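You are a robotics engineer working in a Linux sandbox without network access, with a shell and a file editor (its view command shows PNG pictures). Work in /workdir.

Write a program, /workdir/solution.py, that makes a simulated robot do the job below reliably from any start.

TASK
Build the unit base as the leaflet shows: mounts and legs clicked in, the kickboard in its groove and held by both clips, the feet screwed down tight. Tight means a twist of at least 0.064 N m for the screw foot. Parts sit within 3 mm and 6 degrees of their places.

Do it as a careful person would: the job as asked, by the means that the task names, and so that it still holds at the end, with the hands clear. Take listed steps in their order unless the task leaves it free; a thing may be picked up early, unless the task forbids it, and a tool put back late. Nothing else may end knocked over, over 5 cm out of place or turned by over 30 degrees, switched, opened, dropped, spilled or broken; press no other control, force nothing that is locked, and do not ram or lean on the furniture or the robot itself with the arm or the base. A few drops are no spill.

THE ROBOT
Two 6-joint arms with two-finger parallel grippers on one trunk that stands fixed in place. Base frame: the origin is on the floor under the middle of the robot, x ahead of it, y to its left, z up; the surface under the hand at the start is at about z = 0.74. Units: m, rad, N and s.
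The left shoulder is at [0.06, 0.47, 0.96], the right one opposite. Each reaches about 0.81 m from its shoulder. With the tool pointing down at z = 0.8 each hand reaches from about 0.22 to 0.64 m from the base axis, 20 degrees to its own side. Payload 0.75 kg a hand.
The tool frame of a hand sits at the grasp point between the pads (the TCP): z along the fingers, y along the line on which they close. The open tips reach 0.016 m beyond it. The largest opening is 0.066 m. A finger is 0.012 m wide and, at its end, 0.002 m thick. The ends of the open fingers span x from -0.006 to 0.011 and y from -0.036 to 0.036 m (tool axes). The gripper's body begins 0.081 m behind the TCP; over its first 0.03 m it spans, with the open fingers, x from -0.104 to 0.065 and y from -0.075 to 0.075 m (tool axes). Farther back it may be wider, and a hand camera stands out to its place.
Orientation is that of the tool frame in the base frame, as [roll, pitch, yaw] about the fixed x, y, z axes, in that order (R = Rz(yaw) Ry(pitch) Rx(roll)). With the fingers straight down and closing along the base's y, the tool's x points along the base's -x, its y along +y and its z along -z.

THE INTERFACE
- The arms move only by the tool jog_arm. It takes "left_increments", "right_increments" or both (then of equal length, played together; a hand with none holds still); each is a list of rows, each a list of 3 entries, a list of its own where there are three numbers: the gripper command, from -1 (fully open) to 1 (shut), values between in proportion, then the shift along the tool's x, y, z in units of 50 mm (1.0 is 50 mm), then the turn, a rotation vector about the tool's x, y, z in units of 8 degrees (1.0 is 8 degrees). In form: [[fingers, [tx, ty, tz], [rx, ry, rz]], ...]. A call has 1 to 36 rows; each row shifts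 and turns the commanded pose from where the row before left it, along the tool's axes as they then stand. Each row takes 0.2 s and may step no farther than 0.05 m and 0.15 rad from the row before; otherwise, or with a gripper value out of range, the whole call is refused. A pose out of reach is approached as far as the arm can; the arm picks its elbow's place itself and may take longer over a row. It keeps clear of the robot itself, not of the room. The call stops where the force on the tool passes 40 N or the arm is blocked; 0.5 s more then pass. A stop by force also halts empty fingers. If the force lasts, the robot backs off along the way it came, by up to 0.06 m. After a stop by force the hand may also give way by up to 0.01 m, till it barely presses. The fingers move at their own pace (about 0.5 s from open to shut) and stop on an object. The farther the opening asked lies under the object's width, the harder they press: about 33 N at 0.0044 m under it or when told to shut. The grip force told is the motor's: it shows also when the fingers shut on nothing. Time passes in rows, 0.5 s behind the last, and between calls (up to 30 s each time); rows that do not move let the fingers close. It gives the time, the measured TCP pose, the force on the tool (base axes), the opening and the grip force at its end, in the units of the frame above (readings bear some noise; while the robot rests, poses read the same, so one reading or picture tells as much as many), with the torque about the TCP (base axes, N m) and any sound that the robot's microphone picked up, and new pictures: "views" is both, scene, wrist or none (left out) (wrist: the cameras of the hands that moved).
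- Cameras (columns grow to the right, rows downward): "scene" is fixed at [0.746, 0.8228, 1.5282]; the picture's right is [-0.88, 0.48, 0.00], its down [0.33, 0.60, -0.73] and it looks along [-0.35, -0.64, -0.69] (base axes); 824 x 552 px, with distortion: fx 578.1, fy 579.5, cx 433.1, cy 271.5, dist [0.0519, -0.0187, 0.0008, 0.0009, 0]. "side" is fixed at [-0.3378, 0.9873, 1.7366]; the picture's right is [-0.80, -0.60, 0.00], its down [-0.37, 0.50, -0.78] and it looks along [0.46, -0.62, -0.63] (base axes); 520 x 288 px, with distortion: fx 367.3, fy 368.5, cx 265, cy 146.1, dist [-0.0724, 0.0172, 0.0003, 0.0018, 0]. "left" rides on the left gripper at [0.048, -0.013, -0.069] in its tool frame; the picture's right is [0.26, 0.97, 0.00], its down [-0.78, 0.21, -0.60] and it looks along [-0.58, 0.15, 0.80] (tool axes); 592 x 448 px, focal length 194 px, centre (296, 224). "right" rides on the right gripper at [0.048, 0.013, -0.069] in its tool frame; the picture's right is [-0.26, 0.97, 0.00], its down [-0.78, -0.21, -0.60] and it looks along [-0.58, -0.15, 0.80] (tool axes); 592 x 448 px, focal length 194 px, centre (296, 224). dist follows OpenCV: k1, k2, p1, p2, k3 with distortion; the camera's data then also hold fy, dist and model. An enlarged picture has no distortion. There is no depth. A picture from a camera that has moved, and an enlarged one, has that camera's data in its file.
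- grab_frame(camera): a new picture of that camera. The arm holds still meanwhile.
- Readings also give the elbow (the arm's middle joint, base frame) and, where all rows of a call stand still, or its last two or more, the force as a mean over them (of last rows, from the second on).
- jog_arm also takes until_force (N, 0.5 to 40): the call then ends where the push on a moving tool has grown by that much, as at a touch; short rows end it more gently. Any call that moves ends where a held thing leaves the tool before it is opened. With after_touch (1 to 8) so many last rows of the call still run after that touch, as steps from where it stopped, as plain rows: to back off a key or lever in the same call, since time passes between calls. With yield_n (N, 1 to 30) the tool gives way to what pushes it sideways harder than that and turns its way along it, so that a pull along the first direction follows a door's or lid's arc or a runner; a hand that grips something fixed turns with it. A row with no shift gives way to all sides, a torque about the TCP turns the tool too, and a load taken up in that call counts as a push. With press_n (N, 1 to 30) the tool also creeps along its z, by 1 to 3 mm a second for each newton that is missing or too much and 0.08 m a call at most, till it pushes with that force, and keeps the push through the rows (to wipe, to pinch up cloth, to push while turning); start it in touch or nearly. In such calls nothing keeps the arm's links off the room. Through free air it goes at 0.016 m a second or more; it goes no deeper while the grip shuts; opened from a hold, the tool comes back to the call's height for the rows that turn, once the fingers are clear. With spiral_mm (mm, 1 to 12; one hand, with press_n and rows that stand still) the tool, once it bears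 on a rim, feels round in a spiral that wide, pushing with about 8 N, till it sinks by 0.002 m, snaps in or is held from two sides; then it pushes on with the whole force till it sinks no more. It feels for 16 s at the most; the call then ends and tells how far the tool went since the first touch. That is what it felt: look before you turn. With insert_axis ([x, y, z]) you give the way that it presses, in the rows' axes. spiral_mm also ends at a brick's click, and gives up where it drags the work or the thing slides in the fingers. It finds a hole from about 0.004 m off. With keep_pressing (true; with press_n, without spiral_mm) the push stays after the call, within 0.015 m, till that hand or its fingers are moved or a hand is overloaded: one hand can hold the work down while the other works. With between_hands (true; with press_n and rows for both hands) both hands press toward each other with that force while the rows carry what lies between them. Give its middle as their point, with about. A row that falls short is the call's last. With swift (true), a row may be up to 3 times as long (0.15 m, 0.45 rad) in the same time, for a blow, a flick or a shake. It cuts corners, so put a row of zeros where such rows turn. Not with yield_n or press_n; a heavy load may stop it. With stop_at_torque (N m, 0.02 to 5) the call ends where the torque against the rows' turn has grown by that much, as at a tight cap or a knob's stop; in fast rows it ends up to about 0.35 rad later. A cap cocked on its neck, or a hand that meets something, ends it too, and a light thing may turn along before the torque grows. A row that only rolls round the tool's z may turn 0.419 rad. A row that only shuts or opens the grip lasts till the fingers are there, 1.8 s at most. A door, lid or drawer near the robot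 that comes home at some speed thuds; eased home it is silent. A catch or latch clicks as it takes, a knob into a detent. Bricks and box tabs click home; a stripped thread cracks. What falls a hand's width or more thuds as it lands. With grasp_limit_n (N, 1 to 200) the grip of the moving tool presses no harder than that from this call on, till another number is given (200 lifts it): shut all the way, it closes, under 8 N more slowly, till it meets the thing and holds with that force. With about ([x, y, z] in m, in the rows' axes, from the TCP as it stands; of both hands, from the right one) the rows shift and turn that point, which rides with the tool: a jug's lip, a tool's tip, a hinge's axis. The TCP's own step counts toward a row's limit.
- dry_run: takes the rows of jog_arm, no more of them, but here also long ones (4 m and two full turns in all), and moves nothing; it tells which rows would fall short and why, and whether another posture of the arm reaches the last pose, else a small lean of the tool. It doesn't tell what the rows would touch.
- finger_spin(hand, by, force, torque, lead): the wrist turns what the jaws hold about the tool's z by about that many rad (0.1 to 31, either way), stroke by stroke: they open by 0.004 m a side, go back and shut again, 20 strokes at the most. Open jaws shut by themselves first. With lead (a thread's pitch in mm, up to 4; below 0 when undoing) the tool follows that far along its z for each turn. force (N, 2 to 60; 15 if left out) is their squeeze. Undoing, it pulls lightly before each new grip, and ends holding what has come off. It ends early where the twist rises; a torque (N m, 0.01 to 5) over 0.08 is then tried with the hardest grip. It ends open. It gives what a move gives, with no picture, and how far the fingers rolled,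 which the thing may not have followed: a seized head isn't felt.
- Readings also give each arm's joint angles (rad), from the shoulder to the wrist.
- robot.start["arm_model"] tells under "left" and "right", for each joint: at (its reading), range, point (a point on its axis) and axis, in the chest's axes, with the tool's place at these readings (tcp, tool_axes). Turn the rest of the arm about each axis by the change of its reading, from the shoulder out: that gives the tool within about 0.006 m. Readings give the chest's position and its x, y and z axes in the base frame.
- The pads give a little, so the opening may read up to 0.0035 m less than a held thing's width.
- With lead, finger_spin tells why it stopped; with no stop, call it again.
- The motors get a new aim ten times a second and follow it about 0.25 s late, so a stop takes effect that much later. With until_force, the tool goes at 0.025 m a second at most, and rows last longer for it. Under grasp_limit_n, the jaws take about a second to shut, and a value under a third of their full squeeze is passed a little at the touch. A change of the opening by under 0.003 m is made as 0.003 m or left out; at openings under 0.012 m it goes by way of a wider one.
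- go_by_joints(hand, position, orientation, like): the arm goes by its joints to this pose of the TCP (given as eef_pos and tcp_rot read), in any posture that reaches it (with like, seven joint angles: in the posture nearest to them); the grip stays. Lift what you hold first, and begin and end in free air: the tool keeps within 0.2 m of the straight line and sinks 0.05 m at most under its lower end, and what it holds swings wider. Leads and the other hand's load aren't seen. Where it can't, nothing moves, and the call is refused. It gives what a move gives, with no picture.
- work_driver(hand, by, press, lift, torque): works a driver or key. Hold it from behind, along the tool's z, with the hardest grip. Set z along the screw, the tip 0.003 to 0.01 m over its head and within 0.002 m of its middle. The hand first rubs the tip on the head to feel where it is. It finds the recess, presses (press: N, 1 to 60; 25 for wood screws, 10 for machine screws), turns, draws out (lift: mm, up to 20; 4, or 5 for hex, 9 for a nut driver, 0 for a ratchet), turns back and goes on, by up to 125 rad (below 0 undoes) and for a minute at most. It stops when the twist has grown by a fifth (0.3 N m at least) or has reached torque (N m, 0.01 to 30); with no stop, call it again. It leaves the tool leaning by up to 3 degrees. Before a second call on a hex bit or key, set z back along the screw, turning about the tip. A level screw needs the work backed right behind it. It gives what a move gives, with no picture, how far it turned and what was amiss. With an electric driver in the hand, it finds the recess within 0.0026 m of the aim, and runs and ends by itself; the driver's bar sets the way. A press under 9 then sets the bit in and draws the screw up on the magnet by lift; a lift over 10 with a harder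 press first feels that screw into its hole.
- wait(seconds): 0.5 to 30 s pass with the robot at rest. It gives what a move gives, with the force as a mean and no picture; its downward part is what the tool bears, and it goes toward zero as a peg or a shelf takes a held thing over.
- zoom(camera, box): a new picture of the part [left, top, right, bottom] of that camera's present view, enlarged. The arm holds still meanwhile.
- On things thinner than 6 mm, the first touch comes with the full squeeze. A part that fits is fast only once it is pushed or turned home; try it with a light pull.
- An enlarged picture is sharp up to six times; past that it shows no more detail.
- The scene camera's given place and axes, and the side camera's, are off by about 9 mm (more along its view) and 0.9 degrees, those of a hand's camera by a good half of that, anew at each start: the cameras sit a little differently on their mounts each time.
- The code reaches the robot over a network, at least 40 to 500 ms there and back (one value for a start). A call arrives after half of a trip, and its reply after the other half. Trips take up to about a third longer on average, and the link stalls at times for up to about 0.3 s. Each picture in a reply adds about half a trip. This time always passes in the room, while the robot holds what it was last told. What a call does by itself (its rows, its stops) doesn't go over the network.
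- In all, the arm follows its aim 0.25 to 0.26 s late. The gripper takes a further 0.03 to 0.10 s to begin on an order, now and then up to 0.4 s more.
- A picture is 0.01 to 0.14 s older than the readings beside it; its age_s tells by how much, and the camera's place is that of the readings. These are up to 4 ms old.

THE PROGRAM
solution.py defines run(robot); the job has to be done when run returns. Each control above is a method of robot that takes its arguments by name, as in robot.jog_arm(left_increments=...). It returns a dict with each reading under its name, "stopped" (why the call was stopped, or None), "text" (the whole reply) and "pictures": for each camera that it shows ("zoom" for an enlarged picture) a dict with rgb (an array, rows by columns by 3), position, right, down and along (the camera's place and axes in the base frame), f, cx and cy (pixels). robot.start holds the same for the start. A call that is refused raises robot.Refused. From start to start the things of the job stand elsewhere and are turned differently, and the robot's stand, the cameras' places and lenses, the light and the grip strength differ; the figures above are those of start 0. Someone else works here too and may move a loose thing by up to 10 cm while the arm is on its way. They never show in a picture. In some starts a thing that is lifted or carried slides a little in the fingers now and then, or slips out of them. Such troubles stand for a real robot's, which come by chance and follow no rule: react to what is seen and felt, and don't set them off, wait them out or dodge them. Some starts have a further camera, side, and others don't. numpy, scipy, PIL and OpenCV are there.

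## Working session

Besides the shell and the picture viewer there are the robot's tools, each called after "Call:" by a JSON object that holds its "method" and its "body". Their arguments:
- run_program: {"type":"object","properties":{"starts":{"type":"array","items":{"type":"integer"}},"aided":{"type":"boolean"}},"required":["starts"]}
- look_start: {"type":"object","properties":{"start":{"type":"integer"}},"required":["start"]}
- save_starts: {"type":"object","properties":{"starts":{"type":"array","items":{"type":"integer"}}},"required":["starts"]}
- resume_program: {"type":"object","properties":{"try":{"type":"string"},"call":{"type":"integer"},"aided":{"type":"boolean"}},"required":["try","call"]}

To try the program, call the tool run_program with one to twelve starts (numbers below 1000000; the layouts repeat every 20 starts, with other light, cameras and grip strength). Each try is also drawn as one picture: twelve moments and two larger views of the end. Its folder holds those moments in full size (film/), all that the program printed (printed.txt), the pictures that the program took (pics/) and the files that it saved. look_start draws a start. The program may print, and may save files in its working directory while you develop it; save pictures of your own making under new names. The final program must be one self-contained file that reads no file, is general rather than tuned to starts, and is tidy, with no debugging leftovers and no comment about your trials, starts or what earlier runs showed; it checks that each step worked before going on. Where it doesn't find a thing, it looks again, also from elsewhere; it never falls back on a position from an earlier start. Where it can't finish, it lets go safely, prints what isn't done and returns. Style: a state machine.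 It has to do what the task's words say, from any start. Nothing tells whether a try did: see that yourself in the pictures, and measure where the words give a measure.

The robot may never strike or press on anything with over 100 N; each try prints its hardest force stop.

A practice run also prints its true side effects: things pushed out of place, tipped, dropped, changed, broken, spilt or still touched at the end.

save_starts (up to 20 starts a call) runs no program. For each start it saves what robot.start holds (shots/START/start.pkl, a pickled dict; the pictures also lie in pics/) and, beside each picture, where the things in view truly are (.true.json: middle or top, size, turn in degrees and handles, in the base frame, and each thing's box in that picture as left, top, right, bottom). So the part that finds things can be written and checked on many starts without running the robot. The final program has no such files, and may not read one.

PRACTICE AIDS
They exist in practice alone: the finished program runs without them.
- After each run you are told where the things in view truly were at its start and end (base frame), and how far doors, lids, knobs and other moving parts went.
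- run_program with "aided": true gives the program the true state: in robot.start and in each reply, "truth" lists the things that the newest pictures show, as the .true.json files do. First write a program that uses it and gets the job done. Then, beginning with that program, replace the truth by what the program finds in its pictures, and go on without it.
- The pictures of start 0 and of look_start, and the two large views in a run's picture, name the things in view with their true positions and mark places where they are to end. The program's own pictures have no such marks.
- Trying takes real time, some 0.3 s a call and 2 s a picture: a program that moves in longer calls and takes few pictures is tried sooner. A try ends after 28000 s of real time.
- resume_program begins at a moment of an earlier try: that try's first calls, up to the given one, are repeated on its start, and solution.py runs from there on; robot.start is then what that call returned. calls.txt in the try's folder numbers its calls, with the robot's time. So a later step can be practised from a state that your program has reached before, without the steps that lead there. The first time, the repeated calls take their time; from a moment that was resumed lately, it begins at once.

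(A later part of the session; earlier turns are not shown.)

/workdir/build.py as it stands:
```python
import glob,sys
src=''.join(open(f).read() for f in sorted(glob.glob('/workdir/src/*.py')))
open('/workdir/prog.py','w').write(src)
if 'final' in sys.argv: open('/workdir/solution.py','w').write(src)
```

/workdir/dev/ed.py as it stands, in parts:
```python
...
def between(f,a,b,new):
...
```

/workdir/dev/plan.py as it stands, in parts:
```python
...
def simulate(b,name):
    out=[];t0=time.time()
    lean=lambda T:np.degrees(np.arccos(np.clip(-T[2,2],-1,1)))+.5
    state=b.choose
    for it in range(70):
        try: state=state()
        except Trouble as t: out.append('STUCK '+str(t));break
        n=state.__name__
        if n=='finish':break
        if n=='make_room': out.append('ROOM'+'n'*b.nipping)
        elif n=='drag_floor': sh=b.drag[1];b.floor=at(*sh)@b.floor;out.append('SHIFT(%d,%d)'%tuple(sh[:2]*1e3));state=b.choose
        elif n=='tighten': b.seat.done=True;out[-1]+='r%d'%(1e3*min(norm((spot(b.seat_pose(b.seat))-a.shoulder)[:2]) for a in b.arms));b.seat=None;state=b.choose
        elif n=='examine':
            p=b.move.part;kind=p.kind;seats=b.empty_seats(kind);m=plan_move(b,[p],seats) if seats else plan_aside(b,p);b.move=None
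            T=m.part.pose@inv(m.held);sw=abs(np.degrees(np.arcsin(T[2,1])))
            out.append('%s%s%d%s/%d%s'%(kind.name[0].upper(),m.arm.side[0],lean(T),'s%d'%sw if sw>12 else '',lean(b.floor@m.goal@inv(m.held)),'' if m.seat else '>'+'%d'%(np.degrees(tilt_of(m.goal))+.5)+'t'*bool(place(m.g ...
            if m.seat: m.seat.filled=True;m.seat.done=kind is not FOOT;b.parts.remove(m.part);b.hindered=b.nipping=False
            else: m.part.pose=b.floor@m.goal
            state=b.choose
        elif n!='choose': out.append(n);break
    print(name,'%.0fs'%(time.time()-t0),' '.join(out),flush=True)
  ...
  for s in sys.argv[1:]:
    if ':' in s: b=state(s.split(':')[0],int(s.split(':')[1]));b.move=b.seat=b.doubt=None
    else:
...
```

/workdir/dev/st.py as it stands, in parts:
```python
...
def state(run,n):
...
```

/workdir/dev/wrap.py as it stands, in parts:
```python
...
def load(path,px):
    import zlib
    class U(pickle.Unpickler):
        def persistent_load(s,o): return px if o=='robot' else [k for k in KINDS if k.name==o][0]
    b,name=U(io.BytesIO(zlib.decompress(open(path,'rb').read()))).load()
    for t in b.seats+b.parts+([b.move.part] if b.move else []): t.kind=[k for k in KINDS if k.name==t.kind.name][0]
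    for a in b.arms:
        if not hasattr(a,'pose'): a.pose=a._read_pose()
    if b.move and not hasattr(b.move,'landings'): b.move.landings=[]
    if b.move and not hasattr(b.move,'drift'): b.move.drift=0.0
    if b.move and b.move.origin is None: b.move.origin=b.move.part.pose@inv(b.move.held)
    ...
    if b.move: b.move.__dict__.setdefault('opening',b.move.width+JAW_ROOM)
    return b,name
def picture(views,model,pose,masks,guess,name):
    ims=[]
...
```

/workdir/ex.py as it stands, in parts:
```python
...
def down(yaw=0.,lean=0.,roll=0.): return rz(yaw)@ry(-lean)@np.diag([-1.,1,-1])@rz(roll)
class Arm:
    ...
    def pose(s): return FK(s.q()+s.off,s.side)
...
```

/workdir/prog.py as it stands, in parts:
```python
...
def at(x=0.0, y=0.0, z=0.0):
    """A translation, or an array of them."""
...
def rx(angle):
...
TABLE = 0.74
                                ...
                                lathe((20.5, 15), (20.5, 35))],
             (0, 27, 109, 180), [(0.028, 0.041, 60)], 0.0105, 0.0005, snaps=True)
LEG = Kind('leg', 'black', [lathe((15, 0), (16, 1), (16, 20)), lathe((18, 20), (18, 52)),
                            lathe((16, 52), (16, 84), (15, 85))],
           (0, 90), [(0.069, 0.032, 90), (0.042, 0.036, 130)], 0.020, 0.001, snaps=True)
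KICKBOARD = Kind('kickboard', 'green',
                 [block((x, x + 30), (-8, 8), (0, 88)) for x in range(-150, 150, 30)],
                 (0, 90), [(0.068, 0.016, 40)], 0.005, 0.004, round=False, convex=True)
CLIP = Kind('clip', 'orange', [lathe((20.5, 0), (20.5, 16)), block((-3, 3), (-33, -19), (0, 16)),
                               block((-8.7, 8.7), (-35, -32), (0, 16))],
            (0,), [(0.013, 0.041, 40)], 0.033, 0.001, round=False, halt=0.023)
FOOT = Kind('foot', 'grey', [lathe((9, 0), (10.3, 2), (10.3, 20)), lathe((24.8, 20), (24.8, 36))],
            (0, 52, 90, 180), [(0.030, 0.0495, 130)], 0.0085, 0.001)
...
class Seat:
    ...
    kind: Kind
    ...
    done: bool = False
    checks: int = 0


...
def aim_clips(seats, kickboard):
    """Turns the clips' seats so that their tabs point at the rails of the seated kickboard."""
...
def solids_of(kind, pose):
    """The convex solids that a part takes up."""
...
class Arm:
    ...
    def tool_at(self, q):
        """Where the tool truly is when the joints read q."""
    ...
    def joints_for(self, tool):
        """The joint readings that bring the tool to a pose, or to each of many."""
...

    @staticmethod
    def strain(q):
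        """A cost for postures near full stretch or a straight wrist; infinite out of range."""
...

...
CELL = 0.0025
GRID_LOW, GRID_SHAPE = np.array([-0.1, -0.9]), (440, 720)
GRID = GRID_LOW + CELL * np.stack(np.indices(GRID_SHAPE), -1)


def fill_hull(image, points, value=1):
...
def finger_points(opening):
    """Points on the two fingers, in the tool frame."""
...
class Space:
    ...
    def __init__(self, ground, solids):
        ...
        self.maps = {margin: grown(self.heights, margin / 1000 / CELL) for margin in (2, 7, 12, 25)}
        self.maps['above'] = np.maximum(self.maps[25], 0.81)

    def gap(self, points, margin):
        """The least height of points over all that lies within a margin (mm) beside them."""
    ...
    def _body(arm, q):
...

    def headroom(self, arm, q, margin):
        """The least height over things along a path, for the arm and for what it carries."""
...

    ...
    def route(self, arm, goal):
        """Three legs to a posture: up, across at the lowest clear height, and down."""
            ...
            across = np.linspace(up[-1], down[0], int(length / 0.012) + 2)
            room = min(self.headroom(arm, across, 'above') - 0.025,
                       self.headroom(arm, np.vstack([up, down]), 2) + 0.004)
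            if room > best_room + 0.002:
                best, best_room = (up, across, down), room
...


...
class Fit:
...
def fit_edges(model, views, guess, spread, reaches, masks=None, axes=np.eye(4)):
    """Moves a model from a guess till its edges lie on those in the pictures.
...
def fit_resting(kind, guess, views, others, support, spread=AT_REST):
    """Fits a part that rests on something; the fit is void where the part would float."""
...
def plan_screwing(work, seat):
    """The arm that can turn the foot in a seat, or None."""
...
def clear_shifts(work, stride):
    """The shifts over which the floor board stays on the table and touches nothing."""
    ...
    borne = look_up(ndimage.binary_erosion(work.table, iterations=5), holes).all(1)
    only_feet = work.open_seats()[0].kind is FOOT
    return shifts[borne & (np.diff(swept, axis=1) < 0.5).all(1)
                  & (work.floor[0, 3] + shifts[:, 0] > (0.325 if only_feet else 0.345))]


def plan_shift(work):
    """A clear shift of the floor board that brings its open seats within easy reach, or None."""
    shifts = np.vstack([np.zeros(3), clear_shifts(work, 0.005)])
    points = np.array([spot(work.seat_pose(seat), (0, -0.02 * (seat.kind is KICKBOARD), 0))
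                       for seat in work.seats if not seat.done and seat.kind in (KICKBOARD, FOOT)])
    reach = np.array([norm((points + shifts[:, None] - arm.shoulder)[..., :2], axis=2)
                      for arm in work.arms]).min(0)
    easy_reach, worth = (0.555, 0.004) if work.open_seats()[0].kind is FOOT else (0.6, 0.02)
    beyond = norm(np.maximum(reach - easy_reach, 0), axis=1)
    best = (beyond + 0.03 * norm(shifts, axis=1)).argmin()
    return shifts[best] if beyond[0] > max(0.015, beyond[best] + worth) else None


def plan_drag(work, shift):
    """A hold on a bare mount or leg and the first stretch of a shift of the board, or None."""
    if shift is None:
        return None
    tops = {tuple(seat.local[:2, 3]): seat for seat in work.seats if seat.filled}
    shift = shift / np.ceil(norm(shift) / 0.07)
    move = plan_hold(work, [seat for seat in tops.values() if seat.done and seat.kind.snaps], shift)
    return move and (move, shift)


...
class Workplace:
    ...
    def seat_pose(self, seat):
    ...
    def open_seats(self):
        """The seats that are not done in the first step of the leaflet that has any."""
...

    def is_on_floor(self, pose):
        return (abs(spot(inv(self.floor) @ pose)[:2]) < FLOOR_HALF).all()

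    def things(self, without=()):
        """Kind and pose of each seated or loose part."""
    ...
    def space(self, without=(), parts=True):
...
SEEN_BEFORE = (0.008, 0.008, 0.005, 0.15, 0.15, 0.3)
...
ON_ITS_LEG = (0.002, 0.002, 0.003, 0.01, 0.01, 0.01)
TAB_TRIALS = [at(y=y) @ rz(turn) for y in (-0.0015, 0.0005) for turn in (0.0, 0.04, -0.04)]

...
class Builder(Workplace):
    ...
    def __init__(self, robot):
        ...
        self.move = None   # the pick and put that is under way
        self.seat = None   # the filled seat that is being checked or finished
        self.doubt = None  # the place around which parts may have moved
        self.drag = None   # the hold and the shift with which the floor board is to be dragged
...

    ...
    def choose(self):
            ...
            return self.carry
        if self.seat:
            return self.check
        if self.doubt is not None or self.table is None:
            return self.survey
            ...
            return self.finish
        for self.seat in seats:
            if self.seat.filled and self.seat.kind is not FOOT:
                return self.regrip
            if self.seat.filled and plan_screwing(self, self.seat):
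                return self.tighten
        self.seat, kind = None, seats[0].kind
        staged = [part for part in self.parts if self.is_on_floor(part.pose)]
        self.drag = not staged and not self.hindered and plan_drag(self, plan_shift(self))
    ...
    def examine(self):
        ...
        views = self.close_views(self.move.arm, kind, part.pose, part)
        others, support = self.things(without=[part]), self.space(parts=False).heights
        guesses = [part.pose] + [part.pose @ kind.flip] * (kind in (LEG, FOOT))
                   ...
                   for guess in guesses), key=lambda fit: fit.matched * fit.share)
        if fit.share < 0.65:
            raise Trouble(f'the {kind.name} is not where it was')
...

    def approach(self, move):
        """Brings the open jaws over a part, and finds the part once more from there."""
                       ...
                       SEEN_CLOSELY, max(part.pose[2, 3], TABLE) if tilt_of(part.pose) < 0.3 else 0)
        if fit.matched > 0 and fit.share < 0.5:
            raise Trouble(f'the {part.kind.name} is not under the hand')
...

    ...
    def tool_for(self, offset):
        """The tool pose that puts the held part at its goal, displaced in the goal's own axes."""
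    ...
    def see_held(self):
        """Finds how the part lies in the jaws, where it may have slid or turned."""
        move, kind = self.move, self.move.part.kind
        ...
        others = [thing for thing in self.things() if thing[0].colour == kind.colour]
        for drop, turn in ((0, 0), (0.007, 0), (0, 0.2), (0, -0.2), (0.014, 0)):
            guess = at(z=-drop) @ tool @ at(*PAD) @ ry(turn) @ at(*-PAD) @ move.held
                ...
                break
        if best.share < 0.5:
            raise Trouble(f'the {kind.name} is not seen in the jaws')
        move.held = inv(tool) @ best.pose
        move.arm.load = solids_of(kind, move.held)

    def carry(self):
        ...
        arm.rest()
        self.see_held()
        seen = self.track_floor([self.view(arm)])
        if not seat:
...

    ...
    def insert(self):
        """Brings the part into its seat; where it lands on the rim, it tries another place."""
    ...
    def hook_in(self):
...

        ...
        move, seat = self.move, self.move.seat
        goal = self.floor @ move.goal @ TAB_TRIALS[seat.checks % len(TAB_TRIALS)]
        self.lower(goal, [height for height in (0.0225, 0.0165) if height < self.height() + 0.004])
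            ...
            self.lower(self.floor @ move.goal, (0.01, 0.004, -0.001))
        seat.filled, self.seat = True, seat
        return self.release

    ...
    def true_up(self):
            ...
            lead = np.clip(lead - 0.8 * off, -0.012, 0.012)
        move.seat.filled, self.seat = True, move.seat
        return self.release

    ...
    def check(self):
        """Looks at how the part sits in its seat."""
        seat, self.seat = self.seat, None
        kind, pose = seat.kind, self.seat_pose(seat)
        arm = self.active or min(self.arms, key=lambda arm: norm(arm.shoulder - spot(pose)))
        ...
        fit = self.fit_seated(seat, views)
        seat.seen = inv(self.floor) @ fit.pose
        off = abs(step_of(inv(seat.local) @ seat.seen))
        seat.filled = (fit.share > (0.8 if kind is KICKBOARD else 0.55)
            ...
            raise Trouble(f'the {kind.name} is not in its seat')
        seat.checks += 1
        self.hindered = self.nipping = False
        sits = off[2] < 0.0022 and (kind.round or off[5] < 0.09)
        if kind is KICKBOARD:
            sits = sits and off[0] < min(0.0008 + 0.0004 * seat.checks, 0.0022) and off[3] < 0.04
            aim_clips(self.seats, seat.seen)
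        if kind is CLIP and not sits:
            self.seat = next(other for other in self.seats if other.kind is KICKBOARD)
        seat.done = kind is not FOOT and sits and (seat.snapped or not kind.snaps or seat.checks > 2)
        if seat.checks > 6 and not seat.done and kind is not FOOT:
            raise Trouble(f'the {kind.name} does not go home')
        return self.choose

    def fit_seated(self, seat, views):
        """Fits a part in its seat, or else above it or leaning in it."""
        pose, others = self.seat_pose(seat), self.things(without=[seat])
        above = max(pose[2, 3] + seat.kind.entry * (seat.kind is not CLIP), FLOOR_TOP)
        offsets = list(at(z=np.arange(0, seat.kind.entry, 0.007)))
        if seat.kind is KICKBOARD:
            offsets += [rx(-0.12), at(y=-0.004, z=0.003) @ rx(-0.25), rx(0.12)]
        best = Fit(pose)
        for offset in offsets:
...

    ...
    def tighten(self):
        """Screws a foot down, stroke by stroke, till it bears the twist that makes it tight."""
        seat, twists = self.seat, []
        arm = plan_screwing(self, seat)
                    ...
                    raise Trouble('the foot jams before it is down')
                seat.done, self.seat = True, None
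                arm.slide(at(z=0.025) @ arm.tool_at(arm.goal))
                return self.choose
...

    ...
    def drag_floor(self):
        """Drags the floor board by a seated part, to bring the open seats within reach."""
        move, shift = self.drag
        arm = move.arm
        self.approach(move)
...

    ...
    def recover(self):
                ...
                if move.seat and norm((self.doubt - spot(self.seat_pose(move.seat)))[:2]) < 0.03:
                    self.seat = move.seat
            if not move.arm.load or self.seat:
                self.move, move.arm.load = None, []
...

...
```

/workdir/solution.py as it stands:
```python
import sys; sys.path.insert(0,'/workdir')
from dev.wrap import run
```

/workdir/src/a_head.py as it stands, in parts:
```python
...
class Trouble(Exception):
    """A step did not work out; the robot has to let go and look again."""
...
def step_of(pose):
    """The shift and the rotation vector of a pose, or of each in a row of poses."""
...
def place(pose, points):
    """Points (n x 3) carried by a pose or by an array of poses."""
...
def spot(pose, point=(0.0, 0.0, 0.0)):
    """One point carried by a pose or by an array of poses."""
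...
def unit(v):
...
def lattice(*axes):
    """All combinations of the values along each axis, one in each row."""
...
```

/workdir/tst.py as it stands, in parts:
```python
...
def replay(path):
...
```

View /workdir/v/b.png

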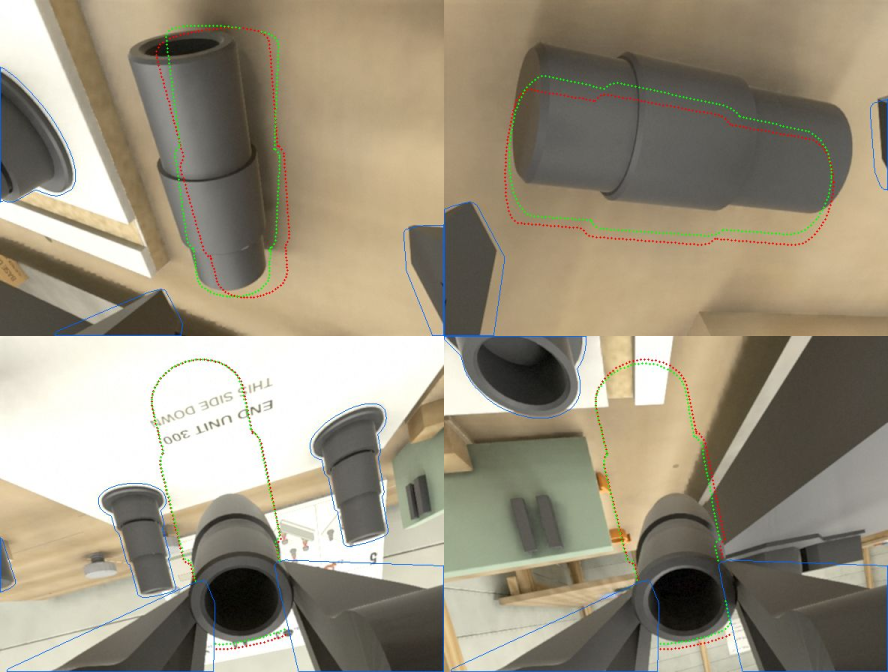

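View /workdir/v/a.png

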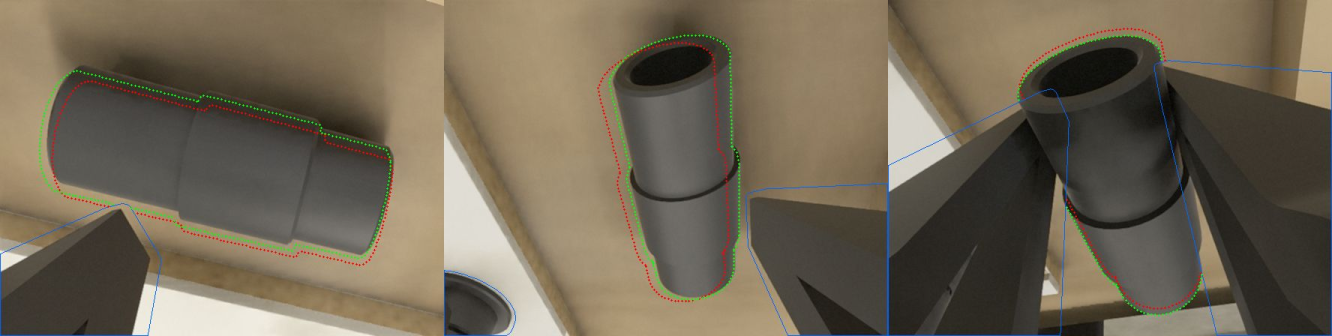

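```bash
cd /workdir; export OMP_NUM_THREADS=1; cat > /tmp/t.py <<'E'
import sys; sys.path.insert(0,'/workdir')
from dev.st import *
b=state('034_start121',655);m=b.move;arm=m.arm;kind=m.part.kind
tool=at(z=0.045)@b.tool_for(np.eye(4))
up,ac,dn=b.space().route(arm,arm.joints_for(tool));S=b.space()
for name,p in (('up',up),('across',ac[::4]),('down',dn)):
    for q in p[::2]:
        T=arm.tool_at(q);P=T@m.held
        print(name,(spot(P)*1e3).round(0),(spot(P,(0,0,.085))*1e3).round(0),'gap',round(1e3*S.gap(place(T,np.concatenate(arm.load)),7),1))
model,views,guess,spread,reaches,masks,axes=replay(glob.glob('runs/034_start121/f0660_69*.pk')[0])
for turn in np.arange(-1,1.01,.2):
    g=axes@at(*PAD)@ry(turn)@at(*-PAD)@inv(axes)@guess
    f=fit_edges(model,views,g,spread,reaches,masks,axes);print(round(turn,1),f.matched,round(f.share,2),(step_of(inv(axes@at(*PAD))@f.pose@inv(guess)@axes@at(*PAD))*[1e3,1e3,1e3,57,57,57]).round(1))
E
python3 /tmp/t.py; sed -n '655,661p' runs/034_start121/calls.txt | cut -c1-200
```

```text
up [ 185. -274.  787.] [ 227. -200.  787.] gap -63.4
up [ 185. -274.  810.] [ 227. -200.  810.] gap -39.9
up [ 185. -274.  834.] [ 227. -200.  833.] gap -16.5
up [ 185. -274.  857.] [ 227. -200.  857.] gap 6.9
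up [ 185. -274.  881.] [ 227. -200.  880.] gap 30.4
up [ 185. -274.  904.] [ 227. -200.  904.] gap 53.8
across [ 185. -274.  916.] [ 227. -200.  915.] gap 65.5
across [ 220. -241.  891.] [ 271. -173.  898.] gap 134.6
across [ 257. -193.  865.] [ 311. -133.  891.] gap 110.0
across [ 294. -130.  844.] [339. -80. 895.] gap 91.5
across [324. -51. 834.] [350. -18. 908.] gap -20.8
across [336.  41. 840.] [341.  48. 925.] gap 81.0
down [336.  64. 845.] [336.  64. 930.] gap 86.9
down [336.  64. 824.] [336.  64. 909.] gap 65.9
down [336.  64. 803.] [336.  64. 888.] gap 44.9
-1.0 45 0.62 [ 11.9   1.1  -5.4   3.7 -69.2  -2.5]
-0.8 84 0.92 [  8.3   0.5  -0.4   2.8 -57.8  -3. ]
-0.6 37 0.34 [  4.3  -0.9   2.9  -0.7 -37.4   0.9]
-0.4 42 0.35 [ -1.2  -0.8   5.5  -0.4 -21.9   0.4]
-0.2 39 0.3 [ -3.6  -0.4   4.2  -0.2 -10.2   0.1]
-0.0 54 0.35 [-1.4 -1.1  5.5  0.   4.1 -0. ]
0.2 64 0.43 [ 2.2  0.8  3.4  0.  12.  -0.5]
0.4 59 0.4 [ 1.  -0.5  6.1 -0.4 29.6  1.7]
0.6 48 0.33 [ 1.  -0.6  6.  -0.3 37.5  1.1]
0.8 55 0.39 [ 1.1 -1.9  4.4 -0.4 51.   1.8]
1.0 60 0.41 [ 3.4 -2.6  0.1 -0.8 60.8  3.1]
655 1238.0 s jog_arm
656 1241.0 s jog_arm
657 1246.5 s jog_arm
658 1248.1 s jog_arm
659 1249.0 s jog_arm
660 1249.1 s zoom
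661 1250.7 s jog_arm
```

View /workdir/runs/034_start121/film/11_2727s.png

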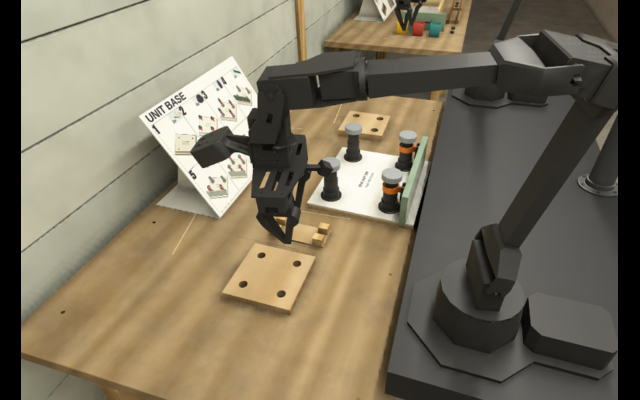

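```bash
cd /workdir; export OMP_NUM_THREADS=1; L(){ echo "-- $1"; awk -v a=$2 -v b=$3 '/^\[/{n=substr($1,2)+0} n>=a&&n<=b' runs/034_start$1/log.txt | grep -v "\] choose\|push \[0\|part \(foot\|clip\|kick\)\|find_floor\|floor \[\|missing\|\] survey\|\] recover" | sed 's/trim \[.*\] calls/calls/; s/  */ /g; s/\[ /[/g' | cut -c1-140; }; L 129 560 605; L 131 360 410; L 157 300 350; python3 dev/shares.py 034
```

```text
-- 129
[562 t957 r818 c77] examine right leg at [389. -133. 759.] tilt 89 lean 29/60 w 0.032 -> station tilt 0[-90. 10. 0.]
 fit f0572_56_examine_leg 345 0.78 d [-1.2 -0.9 1.8] [0.1 -0. -28.2]
 fit f0572_57_examine_leg 269 0.60 d [1.3 -0.7 -1.7] [-0. -0.1 30.2]
[572 t976 r834 c79] pick right leg at [389. -136. 758.] tilt 90 lean 30/60 w 0.032 -> station tilt 0[-90. 10. -0.]
 set_jaws 0.0460 -> 0.046 0.0 calls 2
 fit f0578_58_pick_leg 0 0.00 d [0. 0. 0.] [0. 0. 0.]
 settle [0.07 0.1 1.44] calls 2
 set_jaws 0.0000 -> 0.0 24.9 calls 2
!! pick: the leg is not between the jaws
 set_jaws 0.0180 -> 0.018 0.1 calls 2
 part leg [536. -138. 758.] 89
 part leg [380. -215. 758.] 89
-- 131
[363 t704 r612 c68] examine left mount at [750. 536. 740.] tilt 0 lean 40/40 w 0.041 -> seat[100. 90. -11.]
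 fit f0373_24_examine_mount 380 0.96 d [0.1 0. 1. ] [0. 0.5 1.8]
[373 t728 r625 c69] pick left mount at [750. 536. 741.] tilt 0 lean 39/40 w 0.041 -> seat[100. 90. -11.]
 set_jaws 0.0550 -> 0.0551 0.0 calls 2
 fit f0379_25_pick_mount 210 0.95 d [0.1 -0.5 -0.3] [-0.1 -0.1 -0.2]
 settle [-0.04 0.46 -0.26] calls 4
 set_jaws 0.0000 -> 0.0479 27.9 calls 2
!! pick: the mount is not between the jaws
 set_jaws 0.0659 -> 0.0657 0.0 calls 2
 part leg [480. -112. 759.] 89
 part leg [381. -147. 759.] 90
 part leg [550. -110. 759.] 89
 part leg [748. -221. 759.] 89
 part mount [750. 533. 759.] 0
[409 t802 r674 c73] examine left mount at [750. 533. 741.] tilt 0 lean 30/30 w 0.041 -> seat[100. 90. -10.]
 fit f0418_27_examine_mount 350 0.97 d [1. 0.1 -0.5] [-0.1 0.3 2. ]
-- 157
[300 t599 r538 c64] check 
 fit f0306_18_check_floor 157 1.00 d [-0.2 -0.2 -0.7] [0.1 -0. -0. ]
 fit f0306_19_check_mount 189 0.97 d [-0. 0. 0.5] [-0. 0.6 0.8]
[306 t607 r546 c64] examine left mount at [569. 575. 740.] tilt 0 lean 29/29 w 0.041 -> seat[100. 90. -11.]
 fit f0316_20_examine_mount 381 0.93 d [-0.1 -0. 0.3] [0.2 0.2 -0.7]
[316 t630 r560 c65] pick left mount at [569. 575. 740.] tilt 0 lean 30/29 w 0.041 -> seat[100. 90. -11.]
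 set_jaws 0.0550 -> 0.0546 0.2 calls 2
 fit f0322_21_pick_mount 197 0.96 d [-0. 0. 0.1] [-0.1 0. 0.1]
 settle [-0.01 0.16 -0.4 ] calls 2
 set_jaws 0.0000 -> 0.0476 30.8 calls 2
!! pick: the mount is not between the jaws
 set_jaws 0.0656 -> 0.0656 0.0 calls 2
 part leg [416. -151. 758.] 89
 part leg [322. -205. 758.] 89
 part leg [623. -35. 757.] 89
 part leg [480. -147. 758.] 89
 part mount [571. 575. 758.] 0
[350 t699 r605 c70] examine left mount at [571. 575. 740.] tilt 0 lean 30/29 w 0.041 -> seat[100. 90. -11.]
 fit f0359_23_examine_mount 371 0.94 d [0.1 0.2 0.1] [0.5 0.3 1.8]
carry clip 13 median 0.99 min n 152 0.92/169@126:0951 0.95/152@131:1099 0.98/186@122:0977
carry foot 26 median 0.89 min n 129 0.71/129@126:1428 0.81/132@122:1209 0.81/138@126:1156
carry kickboard 6 median 1.00 min n 87 0.97/105@122:0839 0.97/106@131:0989 0.99/108@129:0874
carry leg 92 median 0.97 min n 62 0.41/62@121:0660 0.48/76@121:0672 0.54/81@121:0683
carry mount 52 median 0.99 min n 109 0.89/155@131:0437 0.92/142@126:0186 0.93/163@121:0323
check clip 12 median 1.00 min n 21 0.97/63@126:0926 1.00/21@121:0909 1.00/22@126:0976
check foot 24 median 0.85 min n 130 0.78/145@126:1041 0.80/161@131:1222 0.80/166@126:1445
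check kickboard 8 median 0.99 min n 196 0.90/276@122:0865 0.94/270@157:0892 0.96/196@126:0880
check leg 24 median 1.00 min n 85 0.97/103@126:0825 0.99/101@121:0632 0.99/102@129:0848
check mount 24 median 0.96 min n 128 0.93/188@122:0433 0.94/160@129:0398 0.94/181@131:0311
drag_floor leg 8 median 1.00 min n 95 0.99/95@129:1000 0.99/100@131:1125 0.99/102@157:0992
drag_floor mount 6 median 0.99 min n 190 0.98/190@122:0215 0.99/195@129:0233 0.99/196@131:0238
examine clip 13 median 0.98 min n 382 0.96/402@122:0922 0.97/417@121:0870 0.97/429@129:0957
examine foot 26 median 0.83 min n 280 0.73/282@157:1299 0.78/323@129:1170 0.79/296@121:0993
examine kickboard 6 median 0.91 min n 349 0.89/371@129:0857 0.91/351@157:0824 0.91/399@126:0832
examine leg 59 median 0.92 min n 31 0.08/31@121:0451 0.09/35@131:0656 0.44/183@121:0518
examine mount 29 median 0.94 min n 344 0.88/344@131:0321 0.89/350@126:0213 0.90/357@121:0259
pick clip 13 median 1.00 min n 138 0.97/177@126:0941 0.98/138@122:0880 0.99/139@122:0928
pick foot 26 median 0.87 min n 158 0.78/159@131:1187 0.79/158@157:1305 0.79/169@157:1443
pick kickboard 6 median 0.99 min n 91 0.93/103@122:0827 0.95/146@129:0863 0.98/163@126:0839
pick leg 55 median 0.97 min n 0 0.00/0@129:0578 0.81/126@131:0852 0.86/159@121:0648
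pick mount 29 median 0.99 min n 189 0.90/190@122:0450 0.94/189@122:0367 0.94/196@157:0365
regrip kickboard 2 median 1.00 min n 135 0.96/135@121:0839 1.00/178@157:0871
tighten foot 120 median 0.85 min n 116 0.74/148@131:1405 0.78/123@129:1399 0.78/137@131:1715
```

```bash
cd /workdir; export OMP_NUM_THREADS=1; grep -n "class Fit" -A16 src/e_view.py; grep -n "def fit_edges" -A48 src/e_view.py
```

```text
240:class Fit:
241-    pose: np.ndarray
242-    matched: int = 0          # edge points found where the pose puts them
243-    expected: float = np.inf  # edge points that should be in view
244-    doubt: np.ndarray = None  # covariance of the pose, in the model's axes
245-
246-    @property
247-    def share(self):
248-        return self.matched / max(self.expected, 1)
249-
250-
251-def fit_edges(model, views, guess, spread, reaches, masks=None, axes=np.eye(4)):
252-    """Moves a model from a guess till its edges lie on those in the pictures.
253-
254-    spread: how far off the guess may be, along and about the axes. reaches: how far (mm) edges
255-    are sought in each round. masks: the pixels to leave out, for each view. Fitted along with
256-    the pose are how much bright areas bloom and, of several views, a small shift of each.
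251:def fit_edges(model, views, guess, spread, reaches, masks=None, axes=np.eye(4)):
252-    """Moves a model from a guess till its edges lie on those in the pictures.
253-
254-    spread: how far off the guess may be, along and about the axes. reaches: how far (mm) edges
255-    are sought in each round. masks: the pixels to leave out, for each view. Fitted along with
256-    the pose are how much bright areas bloom and, of several views, a small shift of each.
257-    """
258-    pivot, turn = at(*model.pivot), np.kron(np.eye(2), (inv(axes) @ guess)[:3, :3])
259-    wobble = 0.0007 if len(views) > 1 else 1e-6
260-    stiff = block_diag(turn.T / np.square(spread) @ turn, 1 / 0.25 ** 2,
261-                       np.eye(3 * len(views)) / wobble ** 2)
262-    nudges = pivot @ np.array([pose_of(step) for step in 1e-5 * np.eye(6)]) @ inv(pivot)
263-    pose, shifts = guess, np.zeros((len(views), 3))
264-    for reach in reaches:
265-        pairs, expected = [], 0
266-        for k, view in enumerate(views):
267-            seen, hidden = pose @ at(*shifts[k]), masks[k] if masks else view.hidden
268-            points, pixels, normals = model.outline(view, seen, hidden)
269-            if len(points) > 4:
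270-                scale = 1000 * view.depth(place(seen, points)) / view.f
271-                shift, found, count = model.search(
272-                    view, pixels, normals, max(2.0, round(reach / np.median(scale))), hidden)
273-                targets = pixels + shift[:, None] * normals
274-                pairs.append((k, points[found], targets[found], normals[found], scale[found]))
275-                expected += count
276-        if sum(len(pair[1]) for pair in pairs) < 12:
277-            return Fit(guess, 0, expected)
278-
279-        def misses(poses):
280-            return np.concatenate([
281-                ((targets - views[k].pixels(place(poses, points + shifts[k]))) * normals).sum(-1)
282-                * scale for k, points, targets, normals, scale in pairs], -1)
283-
284-        pixel, bloom = np.concatenate([pair[4] for pair in pairs]), 0.0
285-        owner = np.concatenate([np.eye(len(views))[[k] * len(points)] for k, points, *_ in pairs])
286-        for power in (1, 1, 2, 2):
287-            miss = misses(pose)
288-            slope = (miss - misses(pose @ nudges)) / 1e-5
289-            slope = np.vstack([slope, pixel, *(owner.T[:, None] * slope[:3])])
290-            miss = miss - bloom * pixel
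291-            weight = (1 + (miss / np.maximum(reach / 3, 0.7 * pixel)) ** 2) ** -power
292-            weight *= min(1, 60 / len(miss)) / (0.12 + 0.25 * pixel + 0.03 * reach) ** 2
293-            strayed = np.r_[step_of(inv(guess @ pivot) @ pose @ pivot), bloom, shifts.ravel()]
294-            doubt = inv(slope * weight @ slope.T + stiff)
295-            step = doubt @ (slope * weight @ miss - stiff @ strayed)
296-            pose, bloom = pose @ pivot @ pose_of(step) @ inv(pivot), bloom + step[6]
297-            shifts += step[7:].reshape(-1, 3)
298-    matched = int((abs(misses(pose) - bloom * pixel) < 0.35 + 0.6 * pixel).sum())
299-    return Fit(pose, matched, expected, doubt[:6, :6])
```

```bash
cd /workdir; export OMP_NUM_THREADS=1; cat > /tmp/e2.py <<'E'
import sys; sys.path.insert(0,'/workdir')
from dev.ed import *
sub('b','[(0.028, 0.041, 60)]','[(0.03, 0.041, 60)]')
# route
sub('d','''        self.maps['above'] = np.maximum(self.maps[25], 0.81)
''','')
sub('d','''            room = min(self.headroom(arm, across, 'above') - 0.025,
                       self.headroom(arm, np.vstack([up, down]), 2) + 0.004)
''','''            room = (min(self.headroom(arm, across, 25, UNSEEN_HEIGHT) - 0.025, 0)
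                    + min(self.headroom(arm, np.vstack([up, down]), 2) + 0.004, 0))
''')
between('d','    def headroom(','    @staticmethod\n    def _climb','''    def headroom(self, arm, q, margin, ground=TABLE):
        """The least height over things along a path, for the arm and for what it carries."""
        hand = np.concatenate([finger_points(arm.opening or 0.05), *arm.load])
        points = np.concatenate([place(arm.tool_at(q), hand), self._body(arm, q)], -2)
        return np.minimum(self.gap(points, margin), points[..., 2].min(-1) - ground).min(-1)

''')
sub('d','''GRID = GRID_LOW + CELL * np.stack(np.indices(GRID_SHAPE), -1)
''','''GRID = GRID_LOW + CELL * np.stack(np.indices(GRID_SHAPE), -1)
UNSEEN_HEIGHT = 0.81  # up to here there may be a part that has been moved since it was seen
''')
# shifts
sub('g','''    only_feet = work.open_seats()[0].kind is FOOT
    return shifts[borne & (np.diff(swept, axis=1) < 0.5).all(1)
                  & (work.floor[0, 3] + shifts[:, 0] > (0.325 if only_feet else 0.345))]
''','''    nearest = 0.33 if work.open_seats()[0].kind is FOOT else 0.35
    return shifts[borne & (np.diff(swept, axis=1) < 0.5).all(1)
                  & (work.floor[0, 3] + shifts[:, 0] > nearest)]
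''')
between('g','def plan_shift(','def plan_drag(','''def plan_shift(work):
    """A clear shift of the floor board that brings its open seats within easy reach, or None.

    The kickboard creeps along its groove when the board is dragged, so the board is put right
    for the feet before it goes in.
    """
    kind, shifts = work.open_seats()[0].kind, np.vstack([np.zeros(3), clear_shifts(work, 0.005)])
    easy, bearable = (0.6, 0.02) if kind.snaps else (0.548, 0.005 if kind is KICKBOARD else 0.022)
    beyond = 0.0
    for seat in work.seats:
        if seat.kind in (KICKBOARD, FOOT) and not seat.done:
            points = spot(work.seat_pose(seat), -0.02 * Y * (seat.kind is KICKBOARD)) + shifts
            reach = np.min([norm((points - arm.shoulder)[:, :2], axis=1) for arm in work.arms], 0)
            beyond = np.hypot(beyond, np.maximum(reach - (easy if seat.kind is FOOT else 0.6), 0))
    best = (beyond + 0.03 * norm(shifts, axis=1)).argmin()
    gain = beyond[0] - beyond[best]
    return shifts[best] if beyond[0] > bearable and gain > (0.02 if kind.snaps else 0.004) else None


''')
sub('h','''    def is_on_floor(''','''    def filled_seats(self, kind):
        return [seat for seat in self.seats if seat.kind is kind and seat.filled]

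    def is_on_floor(''')
# pending seats
sub('k','''        self.seat = None   # the filled seat that is being checked or finished
''','''        self.pending = []  # the filled seats that are being worked on or have to be looked at
''')
sub('k','''        if self.seat:
            return self.check
''','''        if self.pending:
            return self.check
''')
sub('k','''        for self.seat in seats:
            if self.seat.filled and self.seat.kind is not FOOT:
                return self.regrip
            if self.seat.filled and plan_screwing(self, self.seat):
                return self.tighten
        self.seat, kind = None, seats[0].kind
''','''        kind = seats[0].kind
        for seat in seats:
            if seat.filled and (kind is not FOOT or plan_screwing(self, seat)):
                self.pending = [seat]
                return self.tighten if kind is FOOT else self.regrip
''')
sub('k','''        seat.filled, self.seat = True, seat
        return self.release''','''        seat.filled, self.pending = True, [seat]
        return self.release''',0)
sub('k','move.seat.filled, self.seat = True, move.seat','move.seat.filled, self.pending = True, [move.seat]')
sub('k','''        seat, self.seat = self.seat, None
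''','''        seat = self.pending[0]
''')
sub('k','''        seat.seen = inv(self.floor) @ fit.pose
        off =''','''        seat.seen, self.pending = inv(self.floor) @ fit.pose, self.pending[1:]
        off =''')
between('k','''        seat.checks += 1
''','    def fit_seated','''        self.hindered = self.nipping = False
        sits = off[2] < 0.0022 and (kind.round or off[5] < 0.09)
        if kind is KICKBOARD:
            sits = sits and off[0] < min(0.0012 + 0.0003 * seat.tries, 0.002) and off[3] < 0.04
            aim_clips(self.seats, seat.seen)
        if kind is CLIP and not sits:
            self.pending += self.filled_seats(KICKBOARD)
        fast = seat.snapped or not kind.snaps or seat.tries > 1
        seat.done = sits and fast and kind is not FOOT
        seat.tries = 0 if seat.done or kind is FOOT else seat.tries + 1
        if seat.tries > 6:
            raise Trouble(f'the {kind.name} does not go home')
        return self.choose

''')
sub('k','TAB_TRIALS[seat.checks %','TAB_TRIALS[seat.tries %')
sub('b','    checks: int = 0\n','    tries: int = 0           # how often its part was seen to be not quite home\n')
sub('k','''        if seat.kind is KICKBOARD:
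            offsets += [rx(-0.12), at(y=-0.004, z=0.003) @ rx(-0.25), rx(0.12)]
''','''        offsets += {KICKBOARD: [rx(-0.12), at(y=-0.004, z=0.003) @ rx(-0.25), rx(0.12)],
                    LEG: [LEG.flip]}.get(seat.kind, [])
''')
sub('k','"""Fits a part in its seat, or else above it or leaning in it."""','"""Fits a part in its seat, or else above it, leaning or upside down."""')
sub('k','''        seat = self.seat
        self.move = move = plan_hold''','''        seat = self.pending[0]
        self.move = move = plan_hold''')
sub('k','seat, twists = self.seat, []','seat, twists = self.pending[0], []')
sub('k','''                seat.done, self.seat = True, None
''','''                seat.done = True
                self.pending = [] if self.open_seats() else self.filled_seats(KICKBOARD)
''')
sub('k','''        move, shift = self.drag
''','''        (move, shift), self.pending = self.drag, self.filled_seats(KICKBOARD)
''')
sub('k','''                    self.seat = move.seat
            if not move.arm.load or self.seat:''','''                    self.pending = [move.seat]
            if not move.arm.load or self.pending:''')
# examine, approach, see_held, carry
between('k',"        others, support = self.things(without=[part])","        if fit.share < 0.65",'''        fit = self.fit_loose(part, views)
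''')
sub('k','''    def approach(self, move):''','''    def fit_loose(self, part, views):
        """Fits a loose part where it was, either end first, or else rolled a little way."""
        kind, best = part.kind, Fit(part.pose)
        others, support = self.things(without=[part]), self.space(parts=False).heights
        for roll in (0, 0.009, -0.009):
            pose = at(*roll * unit(np.cross(Z, part.pose[:3, 2]))) @ part.pose
            fits = [fit_resting(kind, guess, views, others, support, SEEN_BEFORE)
                    for guess in [pose] + [pose @ kind.flip] * (kind in (LEG, FOOT))]
            best = max(best, *fits, key=lambda fit: fit.matched * fit.share)
            if best.share > 0.8:
                break
        return best

    def approach(self, move):''')
sub('k','if fit.matched > 0 and fit.share < 0.5:','if fit.expected > 20 and fit.share < 0.5:')
sub('k','''        """Finds how the part lies in the jaws, where it may have slid or turned."""''','''        """Finds how the part lies in the jaws; tells by how much it has turned there."""''')
sub('k','for drop, turn in ((0, 0), (0.007, 0), (0, 0.2), (0, -0.2), (0.014, 0)):','for drop, turn in SLIPS:')
sub('k','''TAB_TRIALS =''','''SLIPS = [(0, 0), (0.007, 0), (0.014, 0), *lattice([0], (0.2, -0.2, 0.45, -0.45, 0.7, -0.7, 0.9, -0.9))]
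TAB_TRIALS =''')
sub('k','''        if best.share < 0.5:
            raise Trouble(f'the {kind.name} is not seen in the jaws')
        move.held = inv(tool) @ best.pose
        move.arm.load = solids_of(kind, move.held)
''','''        if best.share < 0.6:
            raise Trouble(f'the {kind.name} is not seen in the jaws')
        turned = norm(step_of(inv(tool @ move.held) @ best.pose)[3:5])
        move.held = inv(tool) @ best.pose
        move.arm.load = solids_of(kind, move.held)
        return turned
''')
sub('k','''        self.see_held()
        seen = self.track_floor''','''        if self.see_held() > 0.15:
            return self.choose
        seen = self.track_floor''')
sub('w',"    return b,name\n","""    if not hasattr(b,'pending'): b.pending=[b.seat] if b.seat else []
    for t in b.seats: t.__dict__.setdefault('tries',0)
    return b,name
""")
sub('/workdir/dev/plan.py',"b.seat.done=True;out[-1]+='r%d'%(1e3*min(norm((spot(b.seat_pose(b.seat))-a.shoulder)[:2]) for a in b.arms));b.seat=None","t=b.pending.pop();t.done=True;out[-1]+='r%d'%(1e3*min(norm((spot(b.seat_pose(t))-a.shoulder)[:2]) for a in b.arms))")
sub('/workdir/dev/plan.py',"b.move=b.seat=b.doubt=None","b.move=b.doubt=None;b.pending=[]")
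E
python3 /tmp/e2.py && python3 build.py && grep -n "self\.seat\b\|\.checks" src/*.py; python3 /tmp/t.py | head -20 | grep across; (python3 dev/plan.py 0 101 102 106 109 110 033_start137:159 > /tmp/p1 2>&1 & python3 dev/plan.py 111 112 113 114 118 119 > /tmp/p2 2>&1; wait); cat /tmp/p1 /tmp/p2 | sed 's/ M[^ ]*//g; s/ L[^ ]*//g'
```

```text
across [ 185. -274.  976.] [ 227. -200.  975.] gap 125.5
across [ 220. -236.  948.] [ 272. -169.  957.] gap 192.3
across [ 257. -185.  921.] [ 311. -126.  950.] gap 165.9
across [ 295. -119.  900.] [339. -72. 955.] gap 135.6
across [324. -39. 892.] [349. -10. 968.] gap 38.3
across [336.  53. 902.] [339.  56. 987.] gap 143.7
0 20s SHIFT(-25,20) SHIFT(-7,-52) SHIFT(-5,-55) Kl0/0 Cl0/0 Cl20/20 Fr0/0r447 Fr0/0r544 Fr20/20r419 Fr0/0>0 Fl0/0r522
101 17s SHIFT(-40,-35) Kl0/0 Cl0/0 Cl10/10 Fr0/0r547 Fr0/0r456 Fr20/20r409 Fr40/40r516
102 19s SHIFT(-30,15) SHIFT(-65,0) SHIFT(-65,-5) Kl0/0 Cl0/0 Cl20/20>0 Cr10/10 Fr0/0r396 Fr0/0r509 Fr10/10r469 Fr30/30r554
106 20s SHIFT(-30,-10) Kl0/0 Cl0/0 Cl20/20 Fr0/0r446 Fr0/0r545 Fr20/20r436 Fr40/40r542
109 18s SHIFT(-50,0) SHIFT(-50,0) SHIFT(-30,-45) Kl0/0 Cl0/0 Cl0/0>0t Cl20/20 Fr0/0r444 Fr0/0r545 Fr20/20r420 Fr40/40r518
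110 20s SHIFT(-40,20) SHIFT(-40,20) SHIFT(-45,5) Kl0/0 Cl0/0 Cl0/0 Fr10/10r458 Fr20/20r564 Fr0/0>0t Fl20/20r457 Fr0/0>0t Fl20/20r316
033_start137:159 26s ROOM SHIFT(-27,-25) SHIFT(-25,-25) Kl0/0 Cl0/0 Cl10/10 Fr0/0r546 Fr0/0r454 Fr20/20r424 Fr0/0>0 Fl0/0r534
111 36s SHIFT(-45,10) SHIFT(-45,10) ROOM ROOMn Fr30/30>0t SHIFT(-10,-35) SHIFT(-10,-30) SHIFT(0,-45) Kl0/0 Cl0/0 Cl20/20 Fr0/0r444 Fr0/0r546 Fr30/30r419 Fr40/40r515
112 24s SHIFT(-40,15) SHIFT(-15,-62) SHIFT(-15,-65) Kl0/0 Cl0/0 Cl20/20 Fr0/0r443 Fr0/0r545 Fr20/20r423 Fr19s15/40r520
113 18s SHIFT(-20,10) SHIFT(-60,-5) Kl0/0 Cl0/0 Cl0/0 Fr0/0r447 Fr10/10r552 Fr20/20r425 Fr0/0>0 Fl0/0r556
114 26s SHIFT(-20,20) SHIFT(-45,-2) SHIFT(-50,-5) SHIFT(-7,-57) SHIFT(-5,-60) Kl0/0 Cl0/0 Cl20/20 Fr20/20r545 Fr0/0r436 Fr20/20r430 Fr0/0>0 Fl0/0r519
118 18s SHIFT(-45,15) SHIFT(-42,0) SHIFT(-45,0) Kl0/0 Cl0/0 Cl0/0>0 Cr10/10 Fr0/0r403 Fr0/0r517 Fr10/10r463 Fr30/30r548
119 17s SHIFT(-40,-20) SHIFT(-40,-20) SHIFT(-35,-35) Kl0/0 Cl0/0 Cl0/0 Fr0/0r467 Fr0/0r547 Fr30/30r409 Fr2/50r529
```

```bash
cd /workdir
cat runs/034_start121/printed.txt | cut -c1-200; ls runs | tail -8; du -sh runs; df -h /workdir | tail -1
```

```text
done 15/15 troubles 4 calls 1547 t 2727 real 2788 cpu 123
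033_start136
033_start137
034_start121
034_start122
034_start126
034_start129
034_start131
034_start157
7.2G	runs
/dev/vda        252G  8.8G   73G  11% /
```

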